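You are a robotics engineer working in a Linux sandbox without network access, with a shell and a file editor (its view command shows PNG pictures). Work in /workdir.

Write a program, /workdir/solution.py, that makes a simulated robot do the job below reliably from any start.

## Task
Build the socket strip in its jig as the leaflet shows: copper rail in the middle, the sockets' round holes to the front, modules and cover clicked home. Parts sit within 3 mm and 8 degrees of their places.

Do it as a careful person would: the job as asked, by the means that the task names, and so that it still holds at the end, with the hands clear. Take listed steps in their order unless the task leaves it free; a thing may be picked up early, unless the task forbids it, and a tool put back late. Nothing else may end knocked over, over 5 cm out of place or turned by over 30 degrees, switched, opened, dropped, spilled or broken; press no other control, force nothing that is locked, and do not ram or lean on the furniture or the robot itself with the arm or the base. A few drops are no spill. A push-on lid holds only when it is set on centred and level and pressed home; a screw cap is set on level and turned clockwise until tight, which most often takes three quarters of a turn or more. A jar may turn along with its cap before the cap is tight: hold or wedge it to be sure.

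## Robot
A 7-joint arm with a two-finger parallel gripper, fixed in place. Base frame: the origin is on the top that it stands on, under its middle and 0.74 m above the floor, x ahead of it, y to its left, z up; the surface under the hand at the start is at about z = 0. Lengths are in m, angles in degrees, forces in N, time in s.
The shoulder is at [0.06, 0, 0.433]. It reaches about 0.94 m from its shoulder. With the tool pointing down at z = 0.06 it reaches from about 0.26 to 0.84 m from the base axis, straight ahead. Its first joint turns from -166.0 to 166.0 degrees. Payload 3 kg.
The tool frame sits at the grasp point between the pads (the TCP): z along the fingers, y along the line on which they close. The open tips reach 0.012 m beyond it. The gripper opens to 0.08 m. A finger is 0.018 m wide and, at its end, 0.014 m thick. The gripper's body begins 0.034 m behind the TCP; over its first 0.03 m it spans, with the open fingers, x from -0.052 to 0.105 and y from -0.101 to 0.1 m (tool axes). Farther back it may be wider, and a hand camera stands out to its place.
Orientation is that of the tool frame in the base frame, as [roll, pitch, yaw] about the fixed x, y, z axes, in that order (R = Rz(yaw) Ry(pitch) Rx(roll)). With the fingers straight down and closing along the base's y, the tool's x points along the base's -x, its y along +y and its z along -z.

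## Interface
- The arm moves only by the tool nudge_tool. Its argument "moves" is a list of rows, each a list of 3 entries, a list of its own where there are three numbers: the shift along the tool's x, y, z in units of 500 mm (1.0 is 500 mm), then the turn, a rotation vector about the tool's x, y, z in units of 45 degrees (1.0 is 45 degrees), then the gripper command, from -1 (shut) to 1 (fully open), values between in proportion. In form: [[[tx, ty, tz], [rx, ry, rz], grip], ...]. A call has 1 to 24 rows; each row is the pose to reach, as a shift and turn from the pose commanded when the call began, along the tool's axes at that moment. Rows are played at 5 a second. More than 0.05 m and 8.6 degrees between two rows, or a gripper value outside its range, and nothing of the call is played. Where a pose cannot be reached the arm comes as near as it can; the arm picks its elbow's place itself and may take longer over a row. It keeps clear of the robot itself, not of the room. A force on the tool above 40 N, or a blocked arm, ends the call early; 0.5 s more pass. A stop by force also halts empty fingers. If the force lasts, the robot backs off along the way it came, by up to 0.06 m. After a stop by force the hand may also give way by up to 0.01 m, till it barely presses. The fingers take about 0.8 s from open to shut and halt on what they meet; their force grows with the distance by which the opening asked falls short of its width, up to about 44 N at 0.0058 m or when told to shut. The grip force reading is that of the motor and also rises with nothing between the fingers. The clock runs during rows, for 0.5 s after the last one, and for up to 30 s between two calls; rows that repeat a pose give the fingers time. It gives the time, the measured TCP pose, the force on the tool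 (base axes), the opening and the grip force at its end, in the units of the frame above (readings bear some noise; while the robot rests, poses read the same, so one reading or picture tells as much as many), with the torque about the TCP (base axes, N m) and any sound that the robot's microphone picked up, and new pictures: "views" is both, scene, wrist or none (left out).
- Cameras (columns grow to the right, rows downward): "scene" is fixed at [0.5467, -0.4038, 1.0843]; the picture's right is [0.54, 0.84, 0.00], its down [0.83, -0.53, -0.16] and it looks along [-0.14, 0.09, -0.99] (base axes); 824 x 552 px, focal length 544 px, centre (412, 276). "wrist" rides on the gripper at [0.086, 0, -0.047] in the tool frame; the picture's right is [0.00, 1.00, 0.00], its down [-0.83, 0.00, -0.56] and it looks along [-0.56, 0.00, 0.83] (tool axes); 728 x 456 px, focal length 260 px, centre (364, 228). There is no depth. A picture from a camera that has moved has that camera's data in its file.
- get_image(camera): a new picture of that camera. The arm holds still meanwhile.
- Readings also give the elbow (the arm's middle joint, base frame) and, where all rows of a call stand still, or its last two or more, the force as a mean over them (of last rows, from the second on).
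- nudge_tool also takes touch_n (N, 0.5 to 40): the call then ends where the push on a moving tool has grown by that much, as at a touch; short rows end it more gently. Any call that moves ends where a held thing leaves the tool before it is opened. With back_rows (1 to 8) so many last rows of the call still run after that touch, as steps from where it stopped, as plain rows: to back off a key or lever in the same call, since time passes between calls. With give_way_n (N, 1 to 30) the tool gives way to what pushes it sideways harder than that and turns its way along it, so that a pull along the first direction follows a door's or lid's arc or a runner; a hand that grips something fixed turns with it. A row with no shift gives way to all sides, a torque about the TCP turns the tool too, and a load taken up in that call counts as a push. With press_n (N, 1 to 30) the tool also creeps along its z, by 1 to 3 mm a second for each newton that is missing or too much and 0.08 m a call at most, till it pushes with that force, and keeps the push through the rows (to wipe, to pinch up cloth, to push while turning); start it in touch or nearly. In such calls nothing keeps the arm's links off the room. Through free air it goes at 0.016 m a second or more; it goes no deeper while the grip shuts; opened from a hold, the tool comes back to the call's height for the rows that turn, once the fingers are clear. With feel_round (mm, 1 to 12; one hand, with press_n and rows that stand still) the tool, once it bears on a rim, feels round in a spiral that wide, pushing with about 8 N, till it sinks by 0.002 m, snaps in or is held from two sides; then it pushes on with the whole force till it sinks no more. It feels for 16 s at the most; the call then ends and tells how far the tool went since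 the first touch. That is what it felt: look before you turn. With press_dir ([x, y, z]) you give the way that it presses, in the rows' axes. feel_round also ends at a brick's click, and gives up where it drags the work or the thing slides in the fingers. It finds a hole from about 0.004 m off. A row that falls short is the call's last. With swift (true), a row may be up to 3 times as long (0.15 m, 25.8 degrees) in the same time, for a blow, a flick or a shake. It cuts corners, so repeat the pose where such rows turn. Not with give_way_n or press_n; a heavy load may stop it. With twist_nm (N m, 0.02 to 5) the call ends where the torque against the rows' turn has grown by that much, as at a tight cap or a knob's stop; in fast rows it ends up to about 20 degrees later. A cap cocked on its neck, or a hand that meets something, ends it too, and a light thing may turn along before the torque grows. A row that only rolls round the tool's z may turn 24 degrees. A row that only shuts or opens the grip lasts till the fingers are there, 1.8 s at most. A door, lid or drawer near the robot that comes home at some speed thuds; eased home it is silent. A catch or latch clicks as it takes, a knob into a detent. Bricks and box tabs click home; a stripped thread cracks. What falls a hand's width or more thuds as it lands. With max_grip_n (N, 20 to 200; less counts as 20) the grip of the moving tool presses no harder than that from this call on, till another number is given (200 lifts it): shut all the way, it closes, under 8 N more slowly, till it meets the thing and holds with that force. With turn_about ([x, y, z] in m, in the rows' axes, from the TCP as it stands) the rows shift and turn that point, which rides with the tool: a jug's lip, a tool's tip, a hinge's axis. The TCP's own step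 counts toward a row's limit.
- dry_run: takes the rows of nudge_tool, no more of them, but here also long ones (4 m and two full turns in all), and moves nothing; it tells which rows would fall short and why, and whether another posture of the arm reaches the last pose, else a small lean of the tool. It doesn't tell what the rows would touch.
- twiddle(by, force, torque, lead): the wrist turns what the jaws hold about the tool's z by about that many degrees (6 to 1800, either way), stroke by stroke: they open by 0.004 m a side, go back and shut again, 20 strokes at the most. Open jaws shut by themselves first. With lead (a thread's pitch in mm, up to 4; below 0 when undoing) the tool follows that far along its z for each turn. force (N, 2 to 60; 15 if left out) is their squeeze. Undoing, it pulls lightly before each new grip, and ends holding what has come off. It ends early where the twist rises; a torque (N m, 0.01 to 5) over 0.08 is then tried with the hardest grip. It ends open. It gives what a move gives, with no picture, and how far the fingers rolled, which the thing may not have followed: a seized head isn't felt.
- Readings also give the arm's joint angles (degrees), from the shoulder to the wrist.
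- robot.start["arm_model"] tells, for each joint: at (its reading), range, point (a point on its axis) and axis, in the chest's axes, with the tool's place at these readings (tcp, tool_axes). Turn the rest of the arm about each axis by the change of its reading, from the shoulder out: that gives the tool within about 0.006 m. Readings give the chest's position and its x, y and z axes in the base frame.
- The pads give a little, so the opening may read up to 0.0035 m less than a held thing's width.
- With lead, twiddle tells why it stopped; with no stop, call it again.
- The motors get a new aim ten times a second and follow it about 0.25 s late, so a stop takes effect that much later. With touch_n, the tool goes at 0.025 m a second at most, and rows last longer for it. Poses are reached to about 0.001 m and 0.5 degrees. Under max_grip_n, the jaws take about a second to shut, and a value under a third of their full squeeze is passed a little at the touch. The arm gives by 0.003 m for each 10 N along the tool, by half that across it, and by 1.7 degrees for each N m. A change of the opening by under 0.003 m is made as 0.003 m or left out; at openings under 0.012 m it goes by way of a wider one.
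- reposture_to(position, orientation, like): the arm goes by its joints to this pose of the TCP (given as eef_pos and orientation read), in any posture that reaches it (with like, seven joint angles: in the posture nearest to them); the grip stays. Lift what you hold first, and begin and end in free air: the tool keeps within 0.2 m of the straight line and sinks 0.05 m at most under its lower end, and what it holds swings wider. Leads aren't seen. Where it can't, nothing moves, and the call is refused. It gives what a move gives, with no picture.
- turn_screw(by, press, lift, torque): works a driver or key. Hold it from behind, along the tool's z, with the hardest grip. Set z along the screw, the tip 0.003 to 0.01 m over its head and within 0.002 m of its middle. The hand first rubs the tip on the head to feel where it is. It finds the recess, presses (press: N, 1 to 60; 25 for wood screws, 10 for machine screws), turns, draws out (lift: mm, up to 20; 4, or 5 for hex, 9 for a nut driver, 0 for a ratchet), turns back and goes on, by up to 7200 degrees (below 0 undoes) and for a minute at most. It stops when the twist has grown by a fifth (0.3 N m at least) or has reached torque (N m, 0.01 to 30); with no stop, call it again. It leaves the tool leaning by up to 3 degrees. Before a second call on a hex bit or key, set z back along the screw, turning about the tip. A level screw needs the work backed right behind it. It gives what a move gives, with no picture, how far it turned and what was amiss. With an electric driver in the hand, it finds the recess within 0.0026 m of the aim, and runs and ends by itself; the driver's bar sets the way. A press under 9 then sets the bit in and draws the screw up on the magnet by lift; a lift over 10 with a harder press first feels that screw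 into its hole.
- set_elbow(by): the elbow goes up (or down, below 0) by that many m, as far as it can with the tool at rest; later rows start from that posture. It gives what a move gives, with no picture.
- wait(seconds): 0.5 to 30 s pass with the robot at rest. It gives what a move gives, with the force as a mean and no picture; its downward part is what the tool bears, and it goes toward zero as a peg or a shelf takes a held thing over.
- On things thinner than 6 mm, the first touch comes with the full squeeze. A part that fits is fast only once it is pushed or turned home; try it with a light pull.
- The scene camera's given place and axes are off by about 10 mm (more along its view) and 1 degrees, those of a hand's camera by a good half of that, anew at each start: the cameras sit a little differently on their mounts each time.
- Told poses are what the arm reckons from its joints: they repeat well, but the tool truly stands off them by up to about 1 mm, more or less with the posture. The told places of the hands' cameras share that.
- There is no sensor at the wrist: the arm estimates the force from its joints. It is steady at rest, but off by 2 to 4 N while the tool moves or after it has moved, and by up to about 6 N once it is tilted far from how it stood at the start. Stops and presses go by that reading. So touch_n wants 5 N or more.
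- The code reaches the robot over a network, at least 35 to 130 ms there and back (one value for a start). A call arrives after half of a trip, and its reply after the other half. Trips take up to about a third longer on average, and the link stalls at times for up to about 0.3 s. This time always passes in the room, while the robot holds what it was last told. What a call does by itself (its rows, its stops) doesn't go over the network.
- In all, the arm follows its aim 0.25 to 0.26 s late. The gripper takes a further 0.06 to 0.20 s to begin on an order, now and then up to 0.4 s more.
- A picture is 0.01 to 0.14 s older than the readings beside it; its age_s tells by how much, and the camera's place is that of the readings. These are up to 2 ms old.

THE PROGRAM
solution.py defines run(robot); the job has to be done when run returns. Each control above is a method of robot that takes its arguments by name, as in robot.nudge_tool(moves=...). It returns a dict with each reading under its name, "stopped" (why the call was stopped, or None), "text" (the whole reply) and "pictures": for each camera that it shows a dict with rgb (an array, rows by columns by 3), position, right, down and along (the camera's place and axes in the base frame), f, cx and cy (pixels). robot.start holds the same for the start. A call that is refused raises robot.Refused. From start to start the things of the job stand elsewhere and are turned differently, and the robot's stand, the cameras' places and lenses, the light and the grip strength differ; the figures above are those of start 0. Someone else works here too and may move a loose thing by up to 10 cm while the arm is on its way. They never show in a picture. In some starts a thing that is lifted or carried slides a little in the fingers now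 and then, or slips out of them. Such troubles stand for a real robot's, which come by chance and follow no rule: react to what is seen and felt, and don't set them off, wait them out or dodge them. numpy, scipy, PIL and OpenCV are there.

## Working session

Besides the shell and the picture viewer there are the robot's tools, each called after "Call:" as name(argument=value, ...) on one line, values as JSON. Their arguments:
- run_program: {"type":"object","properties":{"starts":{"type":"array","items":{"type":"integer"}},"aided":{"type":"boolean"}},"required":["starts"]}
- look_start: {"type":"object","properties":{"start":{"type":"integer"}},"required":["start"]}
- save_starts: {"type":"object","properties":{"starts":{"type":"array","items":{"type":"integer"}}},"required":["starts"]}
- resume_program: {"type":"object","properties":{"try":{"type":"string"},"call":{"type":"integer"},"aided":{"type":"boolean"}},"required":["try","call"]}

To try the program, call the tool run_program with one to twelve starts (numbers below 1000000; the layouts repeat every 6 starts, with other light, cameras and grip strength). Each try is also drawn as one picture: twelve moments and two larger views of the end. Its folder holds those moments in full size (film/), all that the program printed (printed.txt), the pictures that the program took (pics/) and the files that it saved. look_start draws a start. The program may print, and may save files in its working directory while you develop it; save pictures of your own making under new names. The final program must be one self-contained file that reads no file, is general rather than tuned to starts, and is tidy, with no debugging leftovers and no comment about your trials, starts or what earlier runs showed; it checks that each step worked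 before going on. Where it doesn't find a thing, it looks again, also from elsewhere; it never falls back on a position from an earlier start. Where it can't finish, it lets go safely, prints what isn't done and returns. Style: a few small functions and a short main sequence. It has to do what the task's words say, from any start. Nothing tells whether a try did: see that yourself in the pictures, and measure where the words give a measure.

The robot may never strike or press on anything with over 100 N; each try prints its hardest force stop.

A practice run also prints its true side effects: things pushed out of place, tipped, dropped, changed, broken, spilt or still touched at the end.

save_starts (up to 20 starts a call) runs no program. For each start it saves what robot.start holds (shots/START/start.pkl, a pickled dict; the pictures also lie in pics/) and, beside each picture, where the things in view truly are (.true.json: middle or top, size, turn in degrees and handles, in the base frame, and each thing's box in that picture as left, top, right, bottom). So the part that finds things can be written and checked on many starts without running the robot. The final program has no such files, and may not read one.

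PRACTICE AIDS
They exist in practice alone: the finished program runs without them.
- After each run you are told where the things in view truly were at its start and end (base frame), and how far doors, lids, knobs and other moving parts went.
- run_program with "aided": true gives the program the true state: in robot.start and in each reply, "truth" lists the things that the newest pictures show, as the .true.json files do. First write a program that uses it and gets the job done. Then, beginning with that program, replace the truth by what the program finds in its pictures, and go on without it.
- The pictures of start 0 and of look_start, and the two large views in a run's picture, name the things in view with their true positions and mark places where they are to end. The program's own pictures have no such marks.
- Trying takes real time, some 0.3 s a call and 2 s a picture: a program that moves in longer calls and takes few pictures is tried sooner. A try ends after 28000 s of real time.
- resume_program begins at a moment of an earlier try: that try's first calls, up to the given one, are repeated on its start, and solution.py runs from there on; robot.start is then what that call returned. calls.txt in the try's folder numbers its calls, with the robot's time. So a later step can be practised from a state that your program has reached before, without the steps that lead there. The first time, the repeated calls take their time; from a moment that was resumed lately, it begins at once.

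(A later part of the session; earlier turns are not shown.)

```bash
cd /workdir; wc -l src/*; cat src/e_plan.py
```

```text
   58 src/a_geo.py
   91 src/b_model.py
  137 src/b_parts.py
  124 src/c_view.py
  203 src/d_search.py
  351 src/e_plan.py
   79 src/f_arm.py
  422 src/g_job.py
 1465 total


# ---------------------------------------------------------------- reach and room

HAND = MM * np.array([box(-35, 35, -100, 100, -100, -37), box(-53, 107, -19, 19, -85, -34), block(92, 92, -250, -100)])
TABLE = (np.array([block(4000, 4000, -100, 0)]) * MM, np.eye(4))
HOVER = 45 * MM
EASY = 14  # the most strain at which the arm still works exactly
EASES = (None, (12, 0), (12, 5))  # tilt and lift at which a part may be let go
TIPPED = shift(0, 5 * MM, -7.7 * MM)  # where a flat rail comes to stand when it tips off a ledge
DETOURS = (  # mm up and away from the leaflet
    (0, 0), (20, 0), (45, 0), (80, 0), (0, 60), (130, 0), (25, 120), (200, 0), (80, 160), (280, 0),
)


def raised(pose, height):
    return shift(z=height) @ pose


def backed(pose, distance=HOVER):
    return pose @ shift(z=-distance)


def levelled(pose):
    """The level pose on the table under a pose."""
    return shift(*pose[:2, 3]) @ turn(z=yaw_of(pose))


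def waypoints(path):
    """Poses all along a path of straight moves that don't turn."""
    return np.linspace(path[:-1], path[1:], 5).reshape(-1, 4, 4)


def station(frame, x, y, z, heading, pitch):
    """The tool's pose that puts the camera at a point of a frame."""
    pose = frame @ turn(z=heading) @ DOWN @ turn(y=pitch)
    pose[:3, 3] = apply(frame, [x, y, z]) - pose[:3, :3] @ CAMERA[:3, 3]
    return pose


class Chain:
    """The arm's joints, within ranges that keep its elbow up."""

    def __init__(self, start):
        model = start["arm_model"]
        self.zero, self.axes = np.array(model["at"]), unit(np.array(model["axis"]))
        self.points = np.add(model["point"], start["chest position"])
        self.tip = shift(*np.add(model["tcp"], start["chest position"]))
        self.tip[:3, :3] = Rotation.from_matrix(np.transpose(model["tool_axes"])).as_matrix()
        self.low, self.high = (np.array(model["range"]) + [5, -5]).T
        self.low[2:5], self.high[2:5] = (-40, 38, -100), (40, 171, 100)

    def links(self, joints):
        steps = [shift(*point) @ turn(*axis * angle) @ shift(*-point)
                 for point, axis, angle in zip(self.points, self.axes, joints - self.zero)]
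        return list(itertools.accumulate(steps, np.matmul))

    def tool(self, joints):
        return self.links(joints)[-1] @ self.tip

    def forearm(self, joints):
        """Boxes round the forearm and the wrist."""
        links = self.links(joints)
        elbow = apply(links[3], self.points[3])
        wrist, motor = apply(links[5], [self.points[5], self.points[5] + 80 * MM * self.axes[5]])
        centres = np.linspace([elbow, elbow], [wrist, motor], 5).reshape(-1, 3)
        return centres[:, None] + np.array([[-55], [55]]) * MM

    def solve(self, goal, seed=None):
        """The joints for a pose of the tool, or None."""
        if seed is None:
            bearing = np.degrees(np.arctan2(goal[1, 3], goal[0, 3] - self.points[0, 0]))
            seed = [bearing, 20, 0, 125, 0, 30, (bearing - yaw_of(goal) + 45) % 360 - 225]

        def misses(joints):
            error = self.tool(joints) - goal
            return np.r_[error[:3, 3] / MM, error[:3, :3].ravel() * 200, 0.02 * joints[2:5:2]]

        seed = np.clip(seed, self.low + 1, self.high - 1)
        result = least_squares(misses, seed, bounds=(self.low, self.high), max_nfev=40)
        return result.x if np.abs(result.fun[:12]).max() < 0.5 else None


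class Grasp:
    """A way to hold a part. pose is the tool's, in the part's frame, as the fingers shut; held is the
    same once the part is lifted, and release as it is let go at its seat."""

    def __init__(self, kind, heading, pitch, roll, offset, origin=None):
        body, twist = SHAPES[kind].solids[0], abs((heading + 45) % 90 - 45)
        origin = shift(z=GRIP_HEIGHTS[kind] * MM) if origin is None else origin
        level = origin @ turn(z=heading) @ shift(-offset * MM) @ DOWN @ turn(y=pitch)
        self.pose = level @ shift(z=10 * MM) @ turn(x=roll) @ shift(z=-10 * MM)
        self.heading = heading
        self.held = level if kind in RAILS else self.pose
        self.release = raised(self.held, 5.3 * MM * (kind in RAILS))
        self.width = 2 * np.abs(apply(inverse(level), corners_of(body))[:, 1]).max()
        self.opening = min(self.width + (7 if kind == FLAT else 12.5) * MM, 80 * MM)
        self.cost = abs(pitch) / 2 + 2 * abs(roll) + 1.5 * twist + abs(offset) / 2 + (heading != 180)


@functools.cache
def seating_grasps(kind):
    """Grasps across a part, with the hand nearly upright. A rail is held off its middle, so
    that the camera sees its end, and it rolls into line with the pads as they shut."""
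    rolls = (0, 5, -5, 10, -10, 14, -14, 18, -18, 22, -22) if kind in RAILS else (0,)
    offsets = (-28, -69) if kind in RAILS else (0, 30, -30, 60, -60) if kind in ("shell", "cover") else (0,)
    return [Grasp(kind, *way) for way in itertools.product((0, 180), (0, 8, -8, 15), rolls, offsets)]


@functools.cache
def righting_grasps(kind):
    """Grasps from any slant, with the tips some depth inside a module's nearest edge."""
    grasps = []
    for heading, pitch, depth in itertools.product(range(0, 360, 90), range(-175, 180, 10), (6, 10, 15)):
        half = np.ptp(SHAPES[kind].solids[0], axis=0)[[heading // 90 % 2, 2]] / 2 / MM
        back, core = turn(y=-pitch)[::2, 2], np.maximum(half - depth, 0)
        x, z = np.clip(40 * back, -core, core) + 12 * back
        grasps.append(Grasp(kind, heading, pitch, 0, -x, shift(z=(half[1] + z) * MM)))
        grasps[-1].cost = 140 - 5 * depth
    return grasps


@functools.cache
def flat_grasps():
    """Grasps for a rail that lies on its side."""
    ways = itertools.product((0, 180), [0], (0, 12, -12, 22, -22), (35, -35, 50, -50, 65, -65, 80, -80, 95, -95))
    return [Grasp(FLAT, *way) for way in ways]


@functools.cache
def fetching_grasps(kind, lie):
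    """Grasps that are good enough to bring a module out of a tight place as it lies. None squeezes a button."""
    body, origins = SHAPES[kind].solids[0], [None]
    if lie:
        half = np.abs(LIES[lie][2, :3]) @ np.ptp(body, axis=0) / 2
        heights = np.unique(np.maximum(half - 3 * MM, np.array([13, 16, 19]) * MM - half))
        origins = [shift(*body.mean(axis=0)) @ inverse(LIES[lie]) @ shift(z=height) for height in heights]
    offsets = (0, np.ptp(body, axis=0).min() / MM / 3)
    ways = itertools.product(range(0, 360, 15), (0, -10, 15, 25, 35, 45, 55), (0, 10, -10, 20, -20), offsets, origins)
    grasps = [Grasp(kind, *way) for way in ways]
    return [grasp for grasp in grasps if kind not in WITH_BUTTON or abs(grasp.pose[2, 1]) < 0.55]


def eased(shape, pose, grasp, tilt, lift):
    """Where to let a part go so that it ends at a pose: tilted to keep the hand more upright, and lifted."""
    axis = unit(np.cross((pose @ grasp.held)[:3, 2], [0, 0, -1])) @ pose[:3, :3]
    return raised(shape.resting(pose @ turn(*axis * tilt)), lift * MM)


class Planner:
    """Chooses grasps and routes that the arm can reach and that keep it clear of things."""

    def __init__(self, chain, scene):
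        self.chain, self.scene, self.margin = chain, scene, 2.5 * MM

    def room(self, tool, opening, obstacles, approach=0.0):
        """The gap round the hand at a pose, and on the last stretch of its way there."""
        hand = np.concatenate([HAND, fingers(opening, tips=10)])
        hand[:, 0, 2] -= approach
        return gap(hand, tool, [TABLE, *obstacles])

    def arm_room(self, joints):
        """The gap between the forearm and the leaflet, the one thing that stands so high."""
        return gap(self.chain.forearm(joints), np.eye(4), [(leaflet.shape.solids, leaflet.pose)
                                                           for leaflet in self.scene.all("leaflet")])

    def grasp_room(self, part, pose, hold, opening):
        return self.room(pose @ hold, opening, [*self.scene.solids(part), (part.shape.solids, pose)], HOVER)

    def strain(self, tool):
        """How awkward the arm stands at a pose and on the way in; infinite where it can't get there."""
        postures = []
        for pose in (tool, backed(tool)):
            postures.append(self.chain.solve(pose))
            if postures[-1] is None or self.arm_room(postures[-1]) < 0:
                return np.inf
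        slack = np.minimum(postures - self.chain.low, self.chain.high - postures)
        return np.abs(postures)[:, 2:5:2].mean() / 3 + 2 * max(0, 8 - slack.min())

    def allows(self, part, pose, hold, opening, slack=0.0, strain=np.inf):
        return self.grasp_room(part, pose, hold, opening) > self.margin - slack and self.strain(pose @ hold) < strain

    def picks(self, part, pose, choice, worst=np.inf):
        """The grasps that can take a part lying at a pose, the best first."""
        rooms = [self.grasp_room(part, pose, grasp.pose, grasp.opening) for grasp in choice]
        queue = sorted((choice[i].cost - 6 * min(room / MM, 6), i, False)
                       for i, room in enumerate(rooms) if room > self.margin)
        while queue:
            cost, i, solved = heapq.heappop(queue)
            if solved:
                yield choice[i]
            elif (strain := self.strain(pose @ choice[i].pose)) < worst:
                heapq.heappush(queue, (cost + strain, i, True))

    def vacancies(self, part, tumbles):
        """Free places on the table for a part that lies in one of these ways."""
        poses = [part.shape.resting(place @ turn(z=yaw) @ tumble)
                 for place in self.scene.vacant for yaw in (0, 90, -90, 180) for tumble in tumbles]
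        return [pose for pose in poses if gap(part.shape.solids, pose, self.scene.solids(part)) > 8 * MM]

    def ledges(self, rail):
        """Places on the edge of the jig's plate, over which a flat rail tips upright."""
        spots = [(x, 48.5) for x in range(175, 100, -15)], [(0, 201.2), (15, 201.2), (30, 201.2)]
        poses = [self.scene.all("jig")[0].pose @ turn(z=yaw) @ shift(x * side * MM, y * MM)
                 for yaw in (0, 180, 90, 270) for x, y in spots[yaw % 180 > 0] for side in SIDES]
        landing = TIPPED @ shift(y=4 * MM)
        return [pose for pose in poses if gap(rail.shape.solids, pose @ landing, self.scene.solids(rail)) > 3 * MM]

    def mover(self, part, grasps, targets, onward, eases=EASES):
        """Gives a function that plans to put a part down at one of the targets from which it can be taken onward."""
        useful = functools.cache(lambda i: onward(targets[i]))

        def plan(origin):
            for grasp in self.picks(part, origin, grasps):
                for ease, (i, target) in itertools.product(eases, enumerate(targets)):
                    release = eased(part.shape, target, grasp, *ease) if ease else target
                    if self.allows(part, release, grasp.held, grasp.opening, strain=EASY) and useful(i):
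                        return grasp, (release, target)
            return None
        return plan

    def plan(self, part, origin, seat):
        """A grasp for a part lying at origin. If that grasp can't seat it, also a stopover: the poses in
        which the part is let go and comes to rest, to be taken anew. None where it can't be taken."""
        seats = functools.cache(lambda grasp: self.allows(part, seat, grasp.release, grasp.opening, strain=EASY))

        def direct(pose, worst=EASY):
            grasps = self.picks(part, pose, seating_grasps(part.kind), worst)
            return next(((grasp, None) for grasp in grasps if seats(grasp)), None)

        if part.form == FLAT:
            tip = self.mover(part, flat_grasps(), self.ledges(part), lambda pose: direct(pose @ TIPPED), [None])
            return tip(origin) or self.mover(part, flat_grasps(), self.vacancies(part, LIES[:1]), direct)(origin)
        if part.kind in MODULES:
            return direct(origin) or self.first_move(part, origin, direct)
        return direct(origin) or direct(origin, np.inf)

    def first_move(self, part, origin, direct):
        """The first move of a module that can't go straight to its seat:
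        stand it up, carry it out, or roll it onto another side."""
        stand = self.mover(part, righting_grasps(part.kind), self.vacancies(part, LIES[:1]), direct)
        carries = [self.mover(part, fetching_grasps(part.kind, i), self.vacancies(part, [lie]), stand if i else direct)
                   for i, lie in enumerate(LIES) if lie[2, :3] @ origin[2, :3] > 0.7]
        roll = self.mover(part, righting_grasps(part.kind), self.vacancies(part, LIES[1:4]), stand)
        moves = carries if origin[2, 2] > 0.95 else [stand, *carries, roll]
        return next(filter(None, (move(origin) for move in moves)), None)

    def glides(self, part, steps):
        """Whether a part can slide through some motions without running into anything."""
        others = self.scene.solids(part)
        gaps = (gap(part.shape.solids, raised(step @ part.pose, 1.5 * MM), others) for step in steps)
        tight = min(next(gaps), 0) - 0.5 * MM
        return all(room >= tight for room in gaps)

    def slides(self, rail):
        """Free ways to slide a rail along, then aside, each as a list of motions; the shortest come first.
        None leads away from the arm's base, as the fingers would dig in."""
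        level = levelled(rail.pose)
        outward = unit(level[:2, 3] - self.chain.points[0, :2]) @ level[:2, :2]
        slides = itertools.product((0, 30, -30, 55, -55, 80, -80, 120, -120, 170, -170),
                                   (0, 4, -4, 9, -9, 16, -16, 30, -30), (0, 3, -3, 6, -6))
        slides = [slide for slide in slides if any(slide[:2]) and (np.sign(slide[:2]) * outward).max() < 0.55]
        for x, y, yaw in sorted(slides, key=lambda slide: np.abs(slide) @ [1, 1, 4]):
            steps = [level @ shift(x * MM * ahead, y * MM * aside) @ turn(z=yaw * aside) @ inverse(level)
                     for ahead, aside in ((0, 0), (1 / 3, 0), (2 / 3, 0), (1, 0), (1, 0.5), (1, 1))]
            if self.glides(rail, steps):
                yield steps

    def drag(self, rail, seat):
        """Poses of the shut fingers that drag a rail to where there is room to take it; or None."""
        others, level = self.scene.solids(rail), levelled(rail.pose)
        top = apply(rail.pose, corners_of(rail.shape.bounds))[:, 2].max()
        presses = [level @ shift(x * MM, y * MM, top + 14 * MM) @ turn(z=heading) @ DOWN
                   for x in (0, 40, -40) for y in (0, 6, -6, 11, -11) for heading in (90, 270, 180)]
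        for steps in self.slides(rail):
            if self.plan(rail, steps[-1] @ raised(level, rail.pose[2, 3]), seat):
                for path in ([step @ press for step in steps] for press in presses):
                    free = all(self.room(raised(pose, -2 * MM), 0, others) > 0.5 * MM for pose in path)
                    if free and self.strain(path[0]) < EASY:
                        return path[0], path[3], path[5]
        return None

    def strokes(self, cover, part):
        """Free ways for the cover's end to go over a module like a cap, or in beside it, and draw it away.
        Each is the cover's path and the module's motion. The cover slopes down from the jig's side."""
        corners, others = apply(part.pose, corners_of(part.shape.bounds)), self.scene.solids(cover, part)
        middle = shift(*corners.mean(axis=0)[:2], corners[:, 2].max() - 15 * MM) @ turn(z=yaw_of(part.pose))
        jig = apply(inverse(middle), self.scene.all("jig")[0].pose[:3, 3])
        yaws = sorted(range(0, 360, 5), key=lambda yaw: yaw % 10)
        frames = [middle @ turn(z=yaw) for yaw in yaws if turn(z=yaw)[:3, 0] @ jig < 0]
        ways = itertools.product((0, 10, -10), (0.16, 0.12, 0.08), (0, *SIDES), (30, 15), (5, 9), frames)
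        for skew, length, side, overlap, slope, frame in ways:
            ahead, aside, _ = apply(inverse(frame), corners).max(axis=0)
            motion = shift(*(frame @ turn(z=90 * side + skew))[:3, 0] * -length)
            tip = frame @ (shift(overlap * MM, side * (aside + 35 * MM)) if side else shift(ahead + 11 * MM))
            entry = tip @ shift(-60 * MM * abs(side))
            path = [raised(entry, HOVER), entry, tip, motion @ tip, motion @ entry, raised(motion @ entry, HOVER)]
            path = path @ turn(y=slope) @ shift(cover.shape.bounds[0, 0])
            if ((side or aside < 24 * MM) and self.glides(part, np.linspace(np.eye(4), motion, 8))
                    and all(gap(cover.shape.solids, pose, others) > self.margin for pose in waypoints(path))):
                yield path, motion

    def rake(self, cover, part, seat):
        """A grasp for the cover, and the poses in which it draws a module out of a tight place; or None."""
        def fits(tool_path):
            return (all(self.room(pose, 60 * MM, self.scene.solids(cover)) > 5 * MM for pose in waypoints(tool_path))
                    and all(self.strain(pose) < EASY for pose in tool_path[1:-1]))

        ways = itertools.product((0, 180), (0, 15), [0], (120, -120))
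        grasps = list(self.picks(cover, cover.pose, [Grasp("cover", *way) for way in ways]))
        for path, motion in self.strokes(cover, part):
            options = ((grasp, path @ turn(z=180 * (grasp.pose[0, 3] > 0))) for grasp in grasps)
            option = next(((grasp, path) for grasp, path in options if fits(path @ grasp.held)), None)
            if option and self.plan(part, motion @ part.pose, seat):
                return option
        return None

    def leeway(self, joints, opening, load, margin):
        """How much room there is to spare round the arm, and beyond a margin round the hand and its load."""
        tool, obstacles = self.chain.tool(joints), self.scene.solids(load)
        carried = gap(load.shape.solids, tool @ load.in_hand, obstacles) if load else np.inf
        return min(self.arm_room(joints), self.room(tool, opening, obstacles) - margin, carried - margin)

    def clear(self, start, end, opening, load, margin, least=0.0):
        """Whether there is some least leeway all the way between two postures."""
        path = np.linspace(start, end, int(np.abs(end - start) @ [0.6, 0.6, 0.3, 0.4, 0.2, 0.2, 0.2]) + 2)
        return all(self.leeway(joints, opening, load, margin) >= least for joints in path)

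    def route(self, start, goal, opening, load):
        """Postures that lead to a pose by the least detour up and away from the leaflet; None if there is no way."""
        end = self.chain.solve(goal)
        if end is None:
            return None
        away = sum(unit(leaflet.pose[:3, 2] * [1, 1, 0]) for leaflet in self.scene.all("leaflet")) + np.zeros(3)
        tight = min(0, self.leeway(start, opening, load, 2 * MM)), 0

        @functools.cache
        def aside(side, up, out):
            joints = (start, end)[side]
            if up + out == 0:
                return joints
            moved = self.chain.solve(shift(*away * out * MM) @ raised(self.chain.tool(joints), up * MM), joints)
            return moved if moved is not None and self.clear(joints, moved, opening, load, MM, tight[side]) else None

        detours = sorted(itertools.product(DETOURS, DETOURS), key=np.sum)
        for margin, (leave, arrive) in itertools.product((14, 7, 3), detours):
            first, last = aside(0, *leave), aside(1, *arrive)
            if first is not None and last is not None and self.clear(first, last, opening, load, margin * MM):
                swing = np.linspace(first, last, int(abs(last - first)[0] / 45) + 2)[1:]
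                return [first] * any(leave) + list(swing) + [end] * any(arrive)
        return None
```

```bash
cd /workdir; cat src/f_arm.py src/g_job.py
```

```text
# ---------------------------------------------------------------- the arm

class Mishap(Exception):
    """A step went wrong and can be tried again."""


class Arm:
    """Moves the tool. Its poses are those that go with the wrist camera's told place."""

    def __init__(self, robot):
        self.robot, self.reply, self.opening = robot, robot.start, robot.start["width"]
        self.chain, self.mount, self.bias = Chain(robot.start), np.zeros(6), np.zeros(3)
        self.aim, self.snapped, self.emptied = self.pose, False, False

    @property
    def pose(self):
        pose = shift(*self.bias + self.reply["eef_pos"])
        pose[:3, :3] = Rotation.from_euler("xyz", self.reply["orientation"], degrees=True).as_matrix()
        return pose

    @property
    def joints(self):
        return np.array(self.reply["joint angles"])

    @property
    def width(self):
        return self.reply["width"]

    def note(self, reply):
        self.reply = reply
        self.snapped |= "snap" in str(reply.get("heard"))
        self.emptied |= "left the tool" in str(reply["stopped"])

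    def move(self, goal, step=0.04, rest=0, **options):
        """Goes straight to a pose. Tells whether it got there without a stop."""
        change = inverse(self.aim) @ goal
        along, about = change[:3, 3], turn_of(change)
        count = min(22, 1 + int(max(np.linalg.norm(along) / step, np.linalg.norm(about) / 8)))
        grip = float(np.clip(self.opening / 0.04 - 1, -1, 1))
        shares = np.linspace(0, 1, count + 1)[1:]
        rows = [[list(along * share / 0.5), list(about * share / 45), grip] for share in shares]
        self.note(self.robot.nudge_tool(moves=rows + rows[-1:] * rest, **options))
        arrived = not self.reply["stopped"] and not any("reach" in key for key in self.reply)
        self.aim = goal if arrived else self.pose
        return arrived

    def settle(self, goal, **options):
        """Goes to a pose, then makes up for what the joints fall short by."""
        arrived = self.move(goal, rest=1, **options)
        for _ in range(3):
            miss = (self.pose - goal)[:3, 3] * [1, 1, 0]
            if not arrived or np.linalg.norm(miss) < 0.5 * MM:
                break
            self.aim = shift(*0.7 * miss) @ goal
            arrived = self.move(goal, rest=1)
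        return arrived

    def grip(self, opening):
        self.opening = opening
        self.move(self.aim, rest=2)

    def swing(self, joints):
        """Goes to a posture by the joints, else in short straight moves. Tells whether it got there."""
        goal = self.chain.tool(joints)
        angles = Rotation.from_matrix(goal[:3, :3]).as_euler("xyz", degrees=True)
        try:
            self.note(self.robot.reposture_to(position=list(goal[:3, 3]), orientation=list(angles), like=list(joints)))
        except self.robot.Refused:
            path = np.linspace(self.joints, joints, 2 + int(np.abs(joints - self.joints).max() / 15))[1:]
            return all(self.move(self.chain.tool(posture)) for posture in path)
        self.aim = self.pose
        return not self.reply["stopped"]

    def look(self):
        view = View(self.robot.get_image(camera="wrist")["pictures"]["wrist"], self.width, self.mount)
        self.bias, self.aim = view.tool[:3, 3] - self.reply["eef_pos"], view.tool
        return view


# ---------------------------------------------------------------- the job

JIG_STATIONS = (  # the camera's x, y, z in the jig's frame, the hand's heading and its pitch
    (0, -0.03, 0.3, 270, 25), (0, -0.05, 0.2, 270, 0), (0, -0.03, 0.16, 225, 0),
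    (-0.1, 0, 0.14, 180, 0), (0, 0.03, 0.2, 135, 0), (0, 0.05, 0.2, 90, 0),
)
TABLE_STATIONS = ((-0.15, 0, 0.3, 150, 34), (0.15, 0.08, 0.3, 90, 34), (0.15, -0.08, 0.3, 270, 34))
HUNT_STATIONS = [(x, y, z, heading, 25) for z in (0.2, 0.3) for x, y, heading in (
    (0.05, -0.1, 90), (0, 0, 270), (-0.05, -0.1, 180), (-0.05, 0, 90), (0.05, 0, 180))]
FIRST_TOUCH = {"socket": 5.5 * MM}  # how far above its seat a part meets its catches
SILENT = ("shell", "boot")  # these go home without a snap
RAIL_TOUCH = 25.5 * MM  # the tool's height over a rail's foot when the shut fingers touch its top
NUDGES = [shift(x * MM, y * MM) for x, y in (  # offsets for one attempt after another
    (0, 0), (-0.7, 0), (0.7, 0), (0, 0), (1.4, 0), (-1.4, 0), (0, 0.7), (0, -0.7), (2.1, 0), (-2.1, 0))]


class Failure(Exception):
    """The job can't be finished."""


class Assembly:
    """The job. base is what the next part goes into, first the jig and then the shell; load is the held part."""

    def __init__(self, robot):
        self.robot, self.arm, self.scene = robot, Arm(robot), Scene()
        self.planner = Planner(self.arm.chain, self.scene)
        self.base = self.load = None

    # ---- getting about

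    def travel(self, goal):
        """Takes the tool to a pose by a clear route."""
        route = self.planner.route(self.arm.joints, goal, self.arm.width, self.load)
        if route is None:
            raise Mishap("there is no clear way")
        for joints in route:
            arrived = self.arm.swing(joints)
            self.check_load()
            if not arrived:
                raise Mishap("the arm didn't get there")

    def check_load(self):
        """Follows the held part. If the fingers are empty, it is taken to lie somewhere below them."""
        if part := self.load:
            part.pose = self.arm.pose @ part.in_hand
            if self.arm.emptied or self.arm.width < np.ptp(part.shape.solids[0], axis=0).min() / 2 + MM:
                part.pose, part.lost, self.load = levelled(part.pose), True, None
                raise Mishap("the fingers are empty")

    def views_from(self, stations):
        """Pictures from those of the tool's poses that it can get to."""
        for pose in stations:
            with contextlib.suppress(Mishap):
                self.travel(pose)
                yield self.arm.look()

    # ---- finding the kit

    def overviews(self):
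        """Pictures from high above the work that the room's camera looks at, then from beside it."""
        camera = self.robot.start["pictures"]["scene"]
        middle = camera["position"] - np.multiply(camera["along"], camera["position"][2] / camera["along"][2])
        shoulder = shift(*self.arm.chain.points[0, :2])
        bearing = np.degrees(np.arctan2(*(middle - shoulder[:3, 3])[1::-1]))
        self.arm.opening = 12 * MM
        self.arm.move(raised(self.arm.aim, max(0, 0.42 - self.arm.aim[2, 3])))
        return self.views_from(station(shoulder @ turn(z=bearing + side), 0.45, 0, 0.55, heading, 34)
                               for side in (0, 15, -15) for heading in (90, 270))

    def find_jig(self, more):
        """Finds the jig in two pictures taken opposite ways round. It lies halfway between
        where they show it, and the difference gives a first correction of the camera's mount."""
        for views in zip(more, more):
            jig, twin = Thing("jig", np.eye(4)), Thing("jig", np.eye(4))
            if self.scene.find(jig, views[:1], 1.0) and self.scene.find(twin, views[1:], 1.0):
                error = (twin.pose - jig.pose)[:3, 3] / 2
                if np.linalg.norm(error) > 40 * MM or jig.pose[:3, 0] @ twin.pose[:3, 0] < 0.99:
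                    continue
                jig.pose, self.arm.mount[:3] = shift(*error) @ jig.pose, error @ views[0].told[:3, :3] / MM
                self.base, self.scene.things = jig, [jig]
                self.scene.learn_bench(views[0], jig)
                return list(views)
        raise Failure("the jig wasn't found")

    def calibrate(self, views):
        """Corrects the camera's mount and the jig's pose, and learns how well edges show."""
        jig = self.base
        jig.pose, share = fit(jig.shape, jig.pose, views, ON_TABLE, self.scene.solids(jig),
                              reaches=(8, 6, 4, 2.5, 1.5, 1.5), calibrate=True)
        self.scene.enough = 0.64 * share
        if share < 0.45:
            raise Failure("the jig couldn't be measured")

    def discover(self, kind, views, more):
        """Adds a thing to the scene; takes more pictures until one shows it."""
        thing = Thing(kind, self.base.pose)
        while not self.scene.find(thing, views, 0.7):
            views.insert(0, next(more, None))
            if views[0] is None:
                raise Failure(f"the {kind} wasn't found")
        self.scene.things.append(thing)

    def survey(self):
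        """Finds the jig, calibrates the camera on it, then finds the rest of the kit."""
        more = self.overviews()
        views = self.find_jig(more)
        self.calibrate(views)
        self.discover("leaflet", views, more)
        for view in self.views_from(station(self.base.pose, *place) for place in JIG_STATIONS):
            views.append(view)
            self.calibrate(views)
        self.calibrate(views)
        views[:0] = self.views_from(station(self.base.pose, *place) for place in TABLE_STATIONS)
        more = self.views_from(station(self.base.pose, x, y, 0.25, heading, 34) for heading in (270, 180, 90)
                               for x in (0.25, -0.25, 0) for y in (-0.08, 0.1))
        for kind in ("rack", "cover", *(step[0] for step in STEPS if step[0] not in ("cover", *RAILS))):
            self.discover(kind, views, more)
        self.find_rails(views)

    def find_rails(self, views):
        """Measures the rail in each slot of the rack; the reddest is the copper one."""
        rails = [Thing("brass", self.scene.all("rack")[0].pose @ shift(0, y * MM, 6 * MM)) for y in (-30, 0, 30)]
        for rail in rails:
            rail.pose, share = self.scene.best_fit(rail, [rail.pose @ shift(x * MM) for x in range(-16, 17, 4)], views)
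            rail.lost = share < 0.6 * self.scene.enough
        redness = [np.subtract(*(self.scene.shine(rail, rail.pose, metal, views) for metal in RAILS)) for rail in rails]
        rails[np.argmax(redness)].kind = "copper"
        self.scene.things += rails

    def hunt(self, part):
        """Looks round about for a part that isn't where it was."""
        frame = shift(*part.pose[:2, 3]) @ turn(z=yaw_of(self.base.pose))
        self.arm.opening, views = 12 * MM, []
        self.arm.move(backed(self.arm.aim, 20 * MM))
        for view in itertools.islice(self.views_from(station(frame, *place) for place in HUNT_STATIONS), 7):
            views.insert(0, view)
            if len(views) > 2 and self.scene.recover(part, views):
                break
        part.hunted = not part.lost
        if part.hunted and part.kind in RAILS:
            self.measure_rail(part, views)

    def measure_rail(self, rail, views):
        """Measures a fallen rail from close by on both sides; it may lean on something."""
        frame = raised(levelled(rail.pose), rail.pose[2, 3])
        close = list(self.views_from(station(frame, 0, 0.05 * side, 0.1, 180 - 90 * side, 0) for side in SIDES))
        leaning = [raised(frame @ turn(z=yaw) @ turn(x=-45), 3 * MM) for yaw in (0, 180) if rail.form == FLAT]
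        rail.pose, _ = self.scene.best_fit(rail, [rail.pose, *leaning], close + views[:2 - len(close)], ANYHOW)

    # ---- moving parts

    def choose(self, kind, seat):
        """A loose part of a kind with a plan for it. A fallen one may be in the way and goes first;
        flat rails and parts near the arm's base are the hardest and go last."""
        for part in self.scene.all(kind):
            if part.lost:
                self.hunt(part)
        loose = [part for part in self.scene.all(kind) if not (part.seated or part.lost)]
        if not loose:
            raise Failure(f"the {kind} is lost")
        shoulder = self.arm.chain.points[0, :2]
        loose.sort(key=lambda part: (part.form == FLAT, not part.hunted, -np.linalg.norm(part.pose[:2, 3] - shoulder)))
        for self.planner.margin, part in itertools.product((2.5 * MM, 1.2 * MM), loose):
            if plan := self.planner.plan(part, part.pose, seat):
                return part, *plan
        return loose[-1], None, None

    def make_room(self, part, seat):
        """Brings a part that the fingers can't get round to where they can."""
        self.planner.margin, cover = 2.5 * MM, self.scene.all("cover")[0]
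        if part.kind in RAILS and (path := self.planner.drag(part, seat)):
            self.drag(part, path)
        elif part.kind in MODULES and cover.lost:
            self.hunt(cover)
        elif part.kind in MODULES and (plan := self.planner.rake(cover, part, seat)):
            self.rake(cover, part, *plan)
        else:
            raise Failure(f"the {part.kind} can't be reached")

    def rake(self, cover, part, grasp, path):
        """Draws a module into the open with the cover's end."""
        if self.approach(cover, grasp):
            self.take(cover, grasp)
            self.travel(path[0] @ grasp.held)
            self.measure_load(self.arm.look())
            self.arm.settle(path[0] @ inverse(cover.in_hand))
            part.pose, part.lost = shift(*(path[-1] - path[0])[:3, 3]) @ part.pose, True
            for step in np.diff(path[:, :3, 3], axis=0):
                self.arm.move(shift(*step) @ self.arm.aim, step=0.005, touch_n=12)
                self.check_load()

    def drag(self, rail, path):
        """Drags a rail under the shut fingertips."""
        start, rail.lost = path[0], True
        self.travel(backed(start))
        self.arm.grip(0)
        self.arm.move(backed(start, 5 * MM), step=0.02, rest=1)
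        self.arm.move(start, step=0.003)
        self.arm.move(start, rest=6, press_n=7)
        for pose in path[1:]:
            if not self.arm.move(pose, step=0.008, press_n=7):
                break
        self.arm.aim = self.arm.pose
        self.arm.move(backed(self.arm.aim), step=0.02)

    def approach(self, part, grasp):
        """Hovers over a part and measures it. Tells whether it still lies as the grasp was planned."""
        expected = part.pose
        self.travel(backed(part.pose @ grasp.pose))
        self.arm.grip(min(80 * MM, grasp.opening + 10 * MM))
        view = self.arm.look()
        if part.kind in RAILS:
            pose, share = fit(part.shape, expected, [view], (0, 3, 0, 0, 0, 1), self.scene.solids(part), axes=expected)
            if seen := share > 0.8 * self.scene.enough:
                part.pose = pose
        else:
            seen = self.scene.find(part, [view], 0.15)
        part.lost, part.hunted = not (seen or part.hunted), False
        if part.lost:
            return False
        change = inverse(expected) @ part.pose
        return (np.linalg.norm(change[:3, 3]) < 12 * MM and np.linalg.norm(turn_of(change)) < 8
                and self.planner.allows(part, part.pose, grasp.pose, grasp.opening, slack=MM))

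    def take(self, part, grasp):
        """Grips a part and lifts it. The place that the shell leaves is free for stopovers."""
        goal = part.pose @ grasp.pose
        self.arm.opening = grasp.opening
        self.arm.settle(backed(goal))
        if not self.arm.move(goal, step=0.01, touch_n=12):
            grasp.cost += 15
            raise Mishap("the hand met something")
        if part.form == FLAT:
            self.arm.move(raised(goal, -1.5 * MM))
        self.arm.grip(0)
        if self.arm.width > grasp.width + 8 * MM:
            self.let_go(grasp.opening)
            part.lost = True
            raise Mishap("it is too wide between the fingers")
        self.arm.emptied = False
        part.in_hand, part.origin, self.load = inverse(grasp.held), part.pose, part
        if part.kind == "shell":
            self.scene.vacant = [part.pose @ shift(x) for x in (0, 0.06, -0.06, 0.12, -0.12)]
        self.check_load()
        self.arm.move(backed(goal), step=0.02)
        self.check_load()

    def let_go(self, opening):
        self.arm.grip(opening)
        self.load = None
        self.arm.move(backed(self.arm.aim), step=0.02)

    def set_down(self, part, release, rest, opening):
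        """Lets the held part go at one pose, from which it comes to rest at another."""
        goal = release @ inverse(part.in_hand)
        self.travel(raised(goal, HOVER))
        self.arm.move(raised(goal, 10 * MM))
        self.arm.move(raised(goal, -MM), step=0.005, touch_n=8)
        self.check_load()
        self.let_go(max(opening, 24 * MM))
        part.pose, part.lost = rest, part.form == FLAT

    def put_back(self):
        self.set_down(self.load, self.load.origin, self.load.origin, self.arm.width + 12 * MM)

    def measure_load(self, view):
        """Corrects the held part's place in the hand; it can slide and swivel between the pads."""
        part = self.load
        shape = part.shape.squashed(view.opening) if part.kind == "boot" else part.shape
        held = view.tool @ part.in_hand
        pose, share = fit(shape, held, [view], (1, 0.5, 0.5, 0.3, 0.3, 0.5), reaches=(5, 3, 1.5, 1.5), axes=view.tool)
        if part.kind in RAILS:
            part.pose = slid_to_end(view, pose)
        else:
            slides = [fit(shape, raised(held, -drop * MM), [view], (4, 0.5, 2, 0.3, 4, 0.5), axes=view.tool,
                          reaches=(reach, 6, 4, 2.5, 1.5, 1.5)) for drop in range(-2, 13, 2) for reach in (6, 14)]
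            slid, slid_share = max(slides, key=lambda result: result[1])
            part.pose = slid if slid_share > max(share + 0.08, 0.8 * self.scene.enough) else pose
        part.in_hand = inverse(view.tool) @ part.pose

    def measure_base(self, view):
        """Corrects the pose of the base, and with it those of the parts that sit in it."""
        pose, share = fit(self.base.shape, self.base.pose, [view], (1, 1, 0, 0, 0, 0.3),
                          self.scene.solids(self.base), reaches=(4, 2.5, 1.5, 1.5))
        if share > 0.3:
            change = pose @ inverse(self.base.pose)
            for thing in self.scene.things:
                if thing.seated or thing is self.base:
                    thing.pose = change @ thing.pose

    def push_home(self, part, goal):
        """Pushes the held part down in small steps; the arm's lag tells the force. Tells whether it went home."""
        touch = FIRST_TOUCH.get(part.kind, 1.5 * MM)
        self.arm.move(raised(goal, touch), step=0.01, touch_n=12)
        while not self.arm.snapped:
            height, lag = self.arm.pose[2, 3] - goal[2, 3], self.arm.pose[2, 3] - self.arm.aim[2, 3]
            if part.kind in SILENT and lag > 2.5 * MM and height < 1.5 * MM:
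                return True
            if lag > (4.5 * MM if height > touch + 2 * MM else 10.5 * MM) or height < -8 * MM:
                self.arm.move(self.arm.aim, rest=3)
                self.arm.move(raised(goal, height), rest=2)
                return self.arm.snapped
            self.arm.move(raised(goal, self.arm.aim[2, 3] - goal[2, 3] - 2 * MM))
            self.check_load()
        return True

    def insert(self, part, grasp, place, nudge):
        """Lines the held part up over its place in the base, puts it in and lets go."""
        self.travel(backed(self.base.pose @ place @ grasp.release))
        view = self.arm.look()
        self.measure_load(view)
        self.measure_base(view)
        goal = self.base.pose @ nudge @ place @ inverse(part.in_hand)
        self.arm.settle(raised(goal, 40 * MM))
        self.arm.snapped = False
        if part.kind in RAILS:
            done = self.arm.settle(raised(goal, 5.3 * MM), step=0.01, touch_n=12)
        else:
            done = self.push_home(part, goal)
        self.check_load()
        if not done:
            self.arm.move(raised(goal, HOVER), step=0.02)
            raise Mishap("it didn't go in")
        self.let_go(grasp.opening)
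        part.pose = self.base.pose @ place

    def height_at(self, touch):
        """How far above a pose the shut fingers meet something."""
        self.arm.move(raised(touch, 12 * MM))
        self.arm.move(raised(touch, -1.5 * MM), step=0.005, rest=1)
        height = self.arm.pose[2, 3] - touch[2, 3]
        self.arm.move(raised(touch, 12 * MM))
        return height

    def bed_rail(self, place, grasp):
        """Feels whether both ends of a rail are down. A high end is pinched into line and drawn off its perch."""
        middle = self.base.pose @ place @ shift(z=RAIL_TOUCH) @ turn(z=grasp.heading) @ DOWN
        for draw in (0, 2, 2, -3, None):
            self.arm.opening = 0
            heights = [self.height_at(middle @ shift(x)) for x in (-0.05, 0.05)]
            bedded = max(heights) < 2 * MM and np.ptp(heights) < 1.5 * MM
            if bedded or draw is None:
                self.arm.move(raised(self.arm.aim, HOVER - 12 * MM))
                return bedded
            side = np.sign(heights[1] - heights[0])
            pinch = raised(middle @ shift(side * 0.05), 1.5 * MM)
            self.arm.opening = grasp.opening
            self.arm.move(raised(pinch, 10 * MM), rest=1)
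            self.arm.settle(pinch, step=0.005)
            self.arm.grip(0)
            self.arm.settle(pinch @ shift(-side * draw * MM))
            self.arm.grip(grasp.opening)
            self.arm.move(raised(pinch, 10 * MM))

    def sits(self, part, place):
        """Checks in a picture that a part is in its place; where the picture doesn't tell, its snap does."""
        view = self.arm.look()
        self.measure_base(view)
        pose, share = fit(part.shape, self.base.pose @ place, [view], (2, 2, 2, 1, 1, 1), self.scene.solids(part))
        error = inverse(self.base.pose @ place) @ pose
        part.pose = self.base.pose @ place
        if share < 0.7 * self.scene.enough:
            return self.arm.snapped
        return np.abs(error[:3, 3]).max() < (2.8 + self.arm.snapped) * MM and np.linalg.norm(turn_of(error)) < 5

    def install(self, kind, place):
        """Puts one part of a kind in its place. A part that keeps jamming is put back and gripped anew."""
        nudges = itertools.cycle(NUDGES)
        for attempt in range(30):
            try:
                if self.load and self.load.kind != kind:
                    self.put_back()
                if not self.load:
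                    part, grasp, stopover = self.choose(kind, self.base.pose @ place)
                    if grasp is None:
                        self.make_room(part, self.base.pose @ place)
                    if grasp is None or not self.approach(part, grasp):
                        continue
                    self.take(part, grasp)
                if stopover is not None:
                    self.set_down(part, *stopover, grasp.opening)
                    continue
                self.insert(part, grasp, place, next(nudges))
                if kind in RAILS and not self.bed_rail(place, grasp) or not self.sits(part, place):
                    part.lost = True
                    raise Mishap("it isn't in its place")
                part.seated = True
                if kind == "shell":
                    self.base = part
                return
            except Mishap as mishap:
                print(f"{kind}: {mishap}")
                if not self.load:
                    self.arm.move(backed(self.arm.aim, max(0, 0.075 - self.arm.aim[2, 3])))
                elif attempt % 4 == 3 and kind not in RAILS:
                    stopover = part.origin, part.origin
        raise Failure(f"the {kind} couldn't be put in")

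    def stand_down(self):
        """Puts a held part back where it came from, or else down where it is, and lifts the hand clear."""
        with contextlib.suppress(Mishap, self.robot.Refused):
            if self.load:
                self.put_back()
        if self.load:
            self.arm.move(raised(self.arm.aim, -self.arm.aim[2, 3]), touch_n=8)
            self.let_go(self.arm.width + 10 * MM)
        self.arm.move(raised(self.arm.aim, 0.1))


def run(robot):
    job, steps = Assembly(robot), list(STEPS)
    try:
        job.survey()
        while steps:
            kind, *place = steps[0]
            job.install(kind, shift(*np.multiply(place, MM)))
            del steps[0]
    except (Failure, robot.Refused) as failure:
        print(f"Stopped, as {failure}. Not put in: {', '.join(step[0] for step in steps)}.")
    job.stand_down()
```

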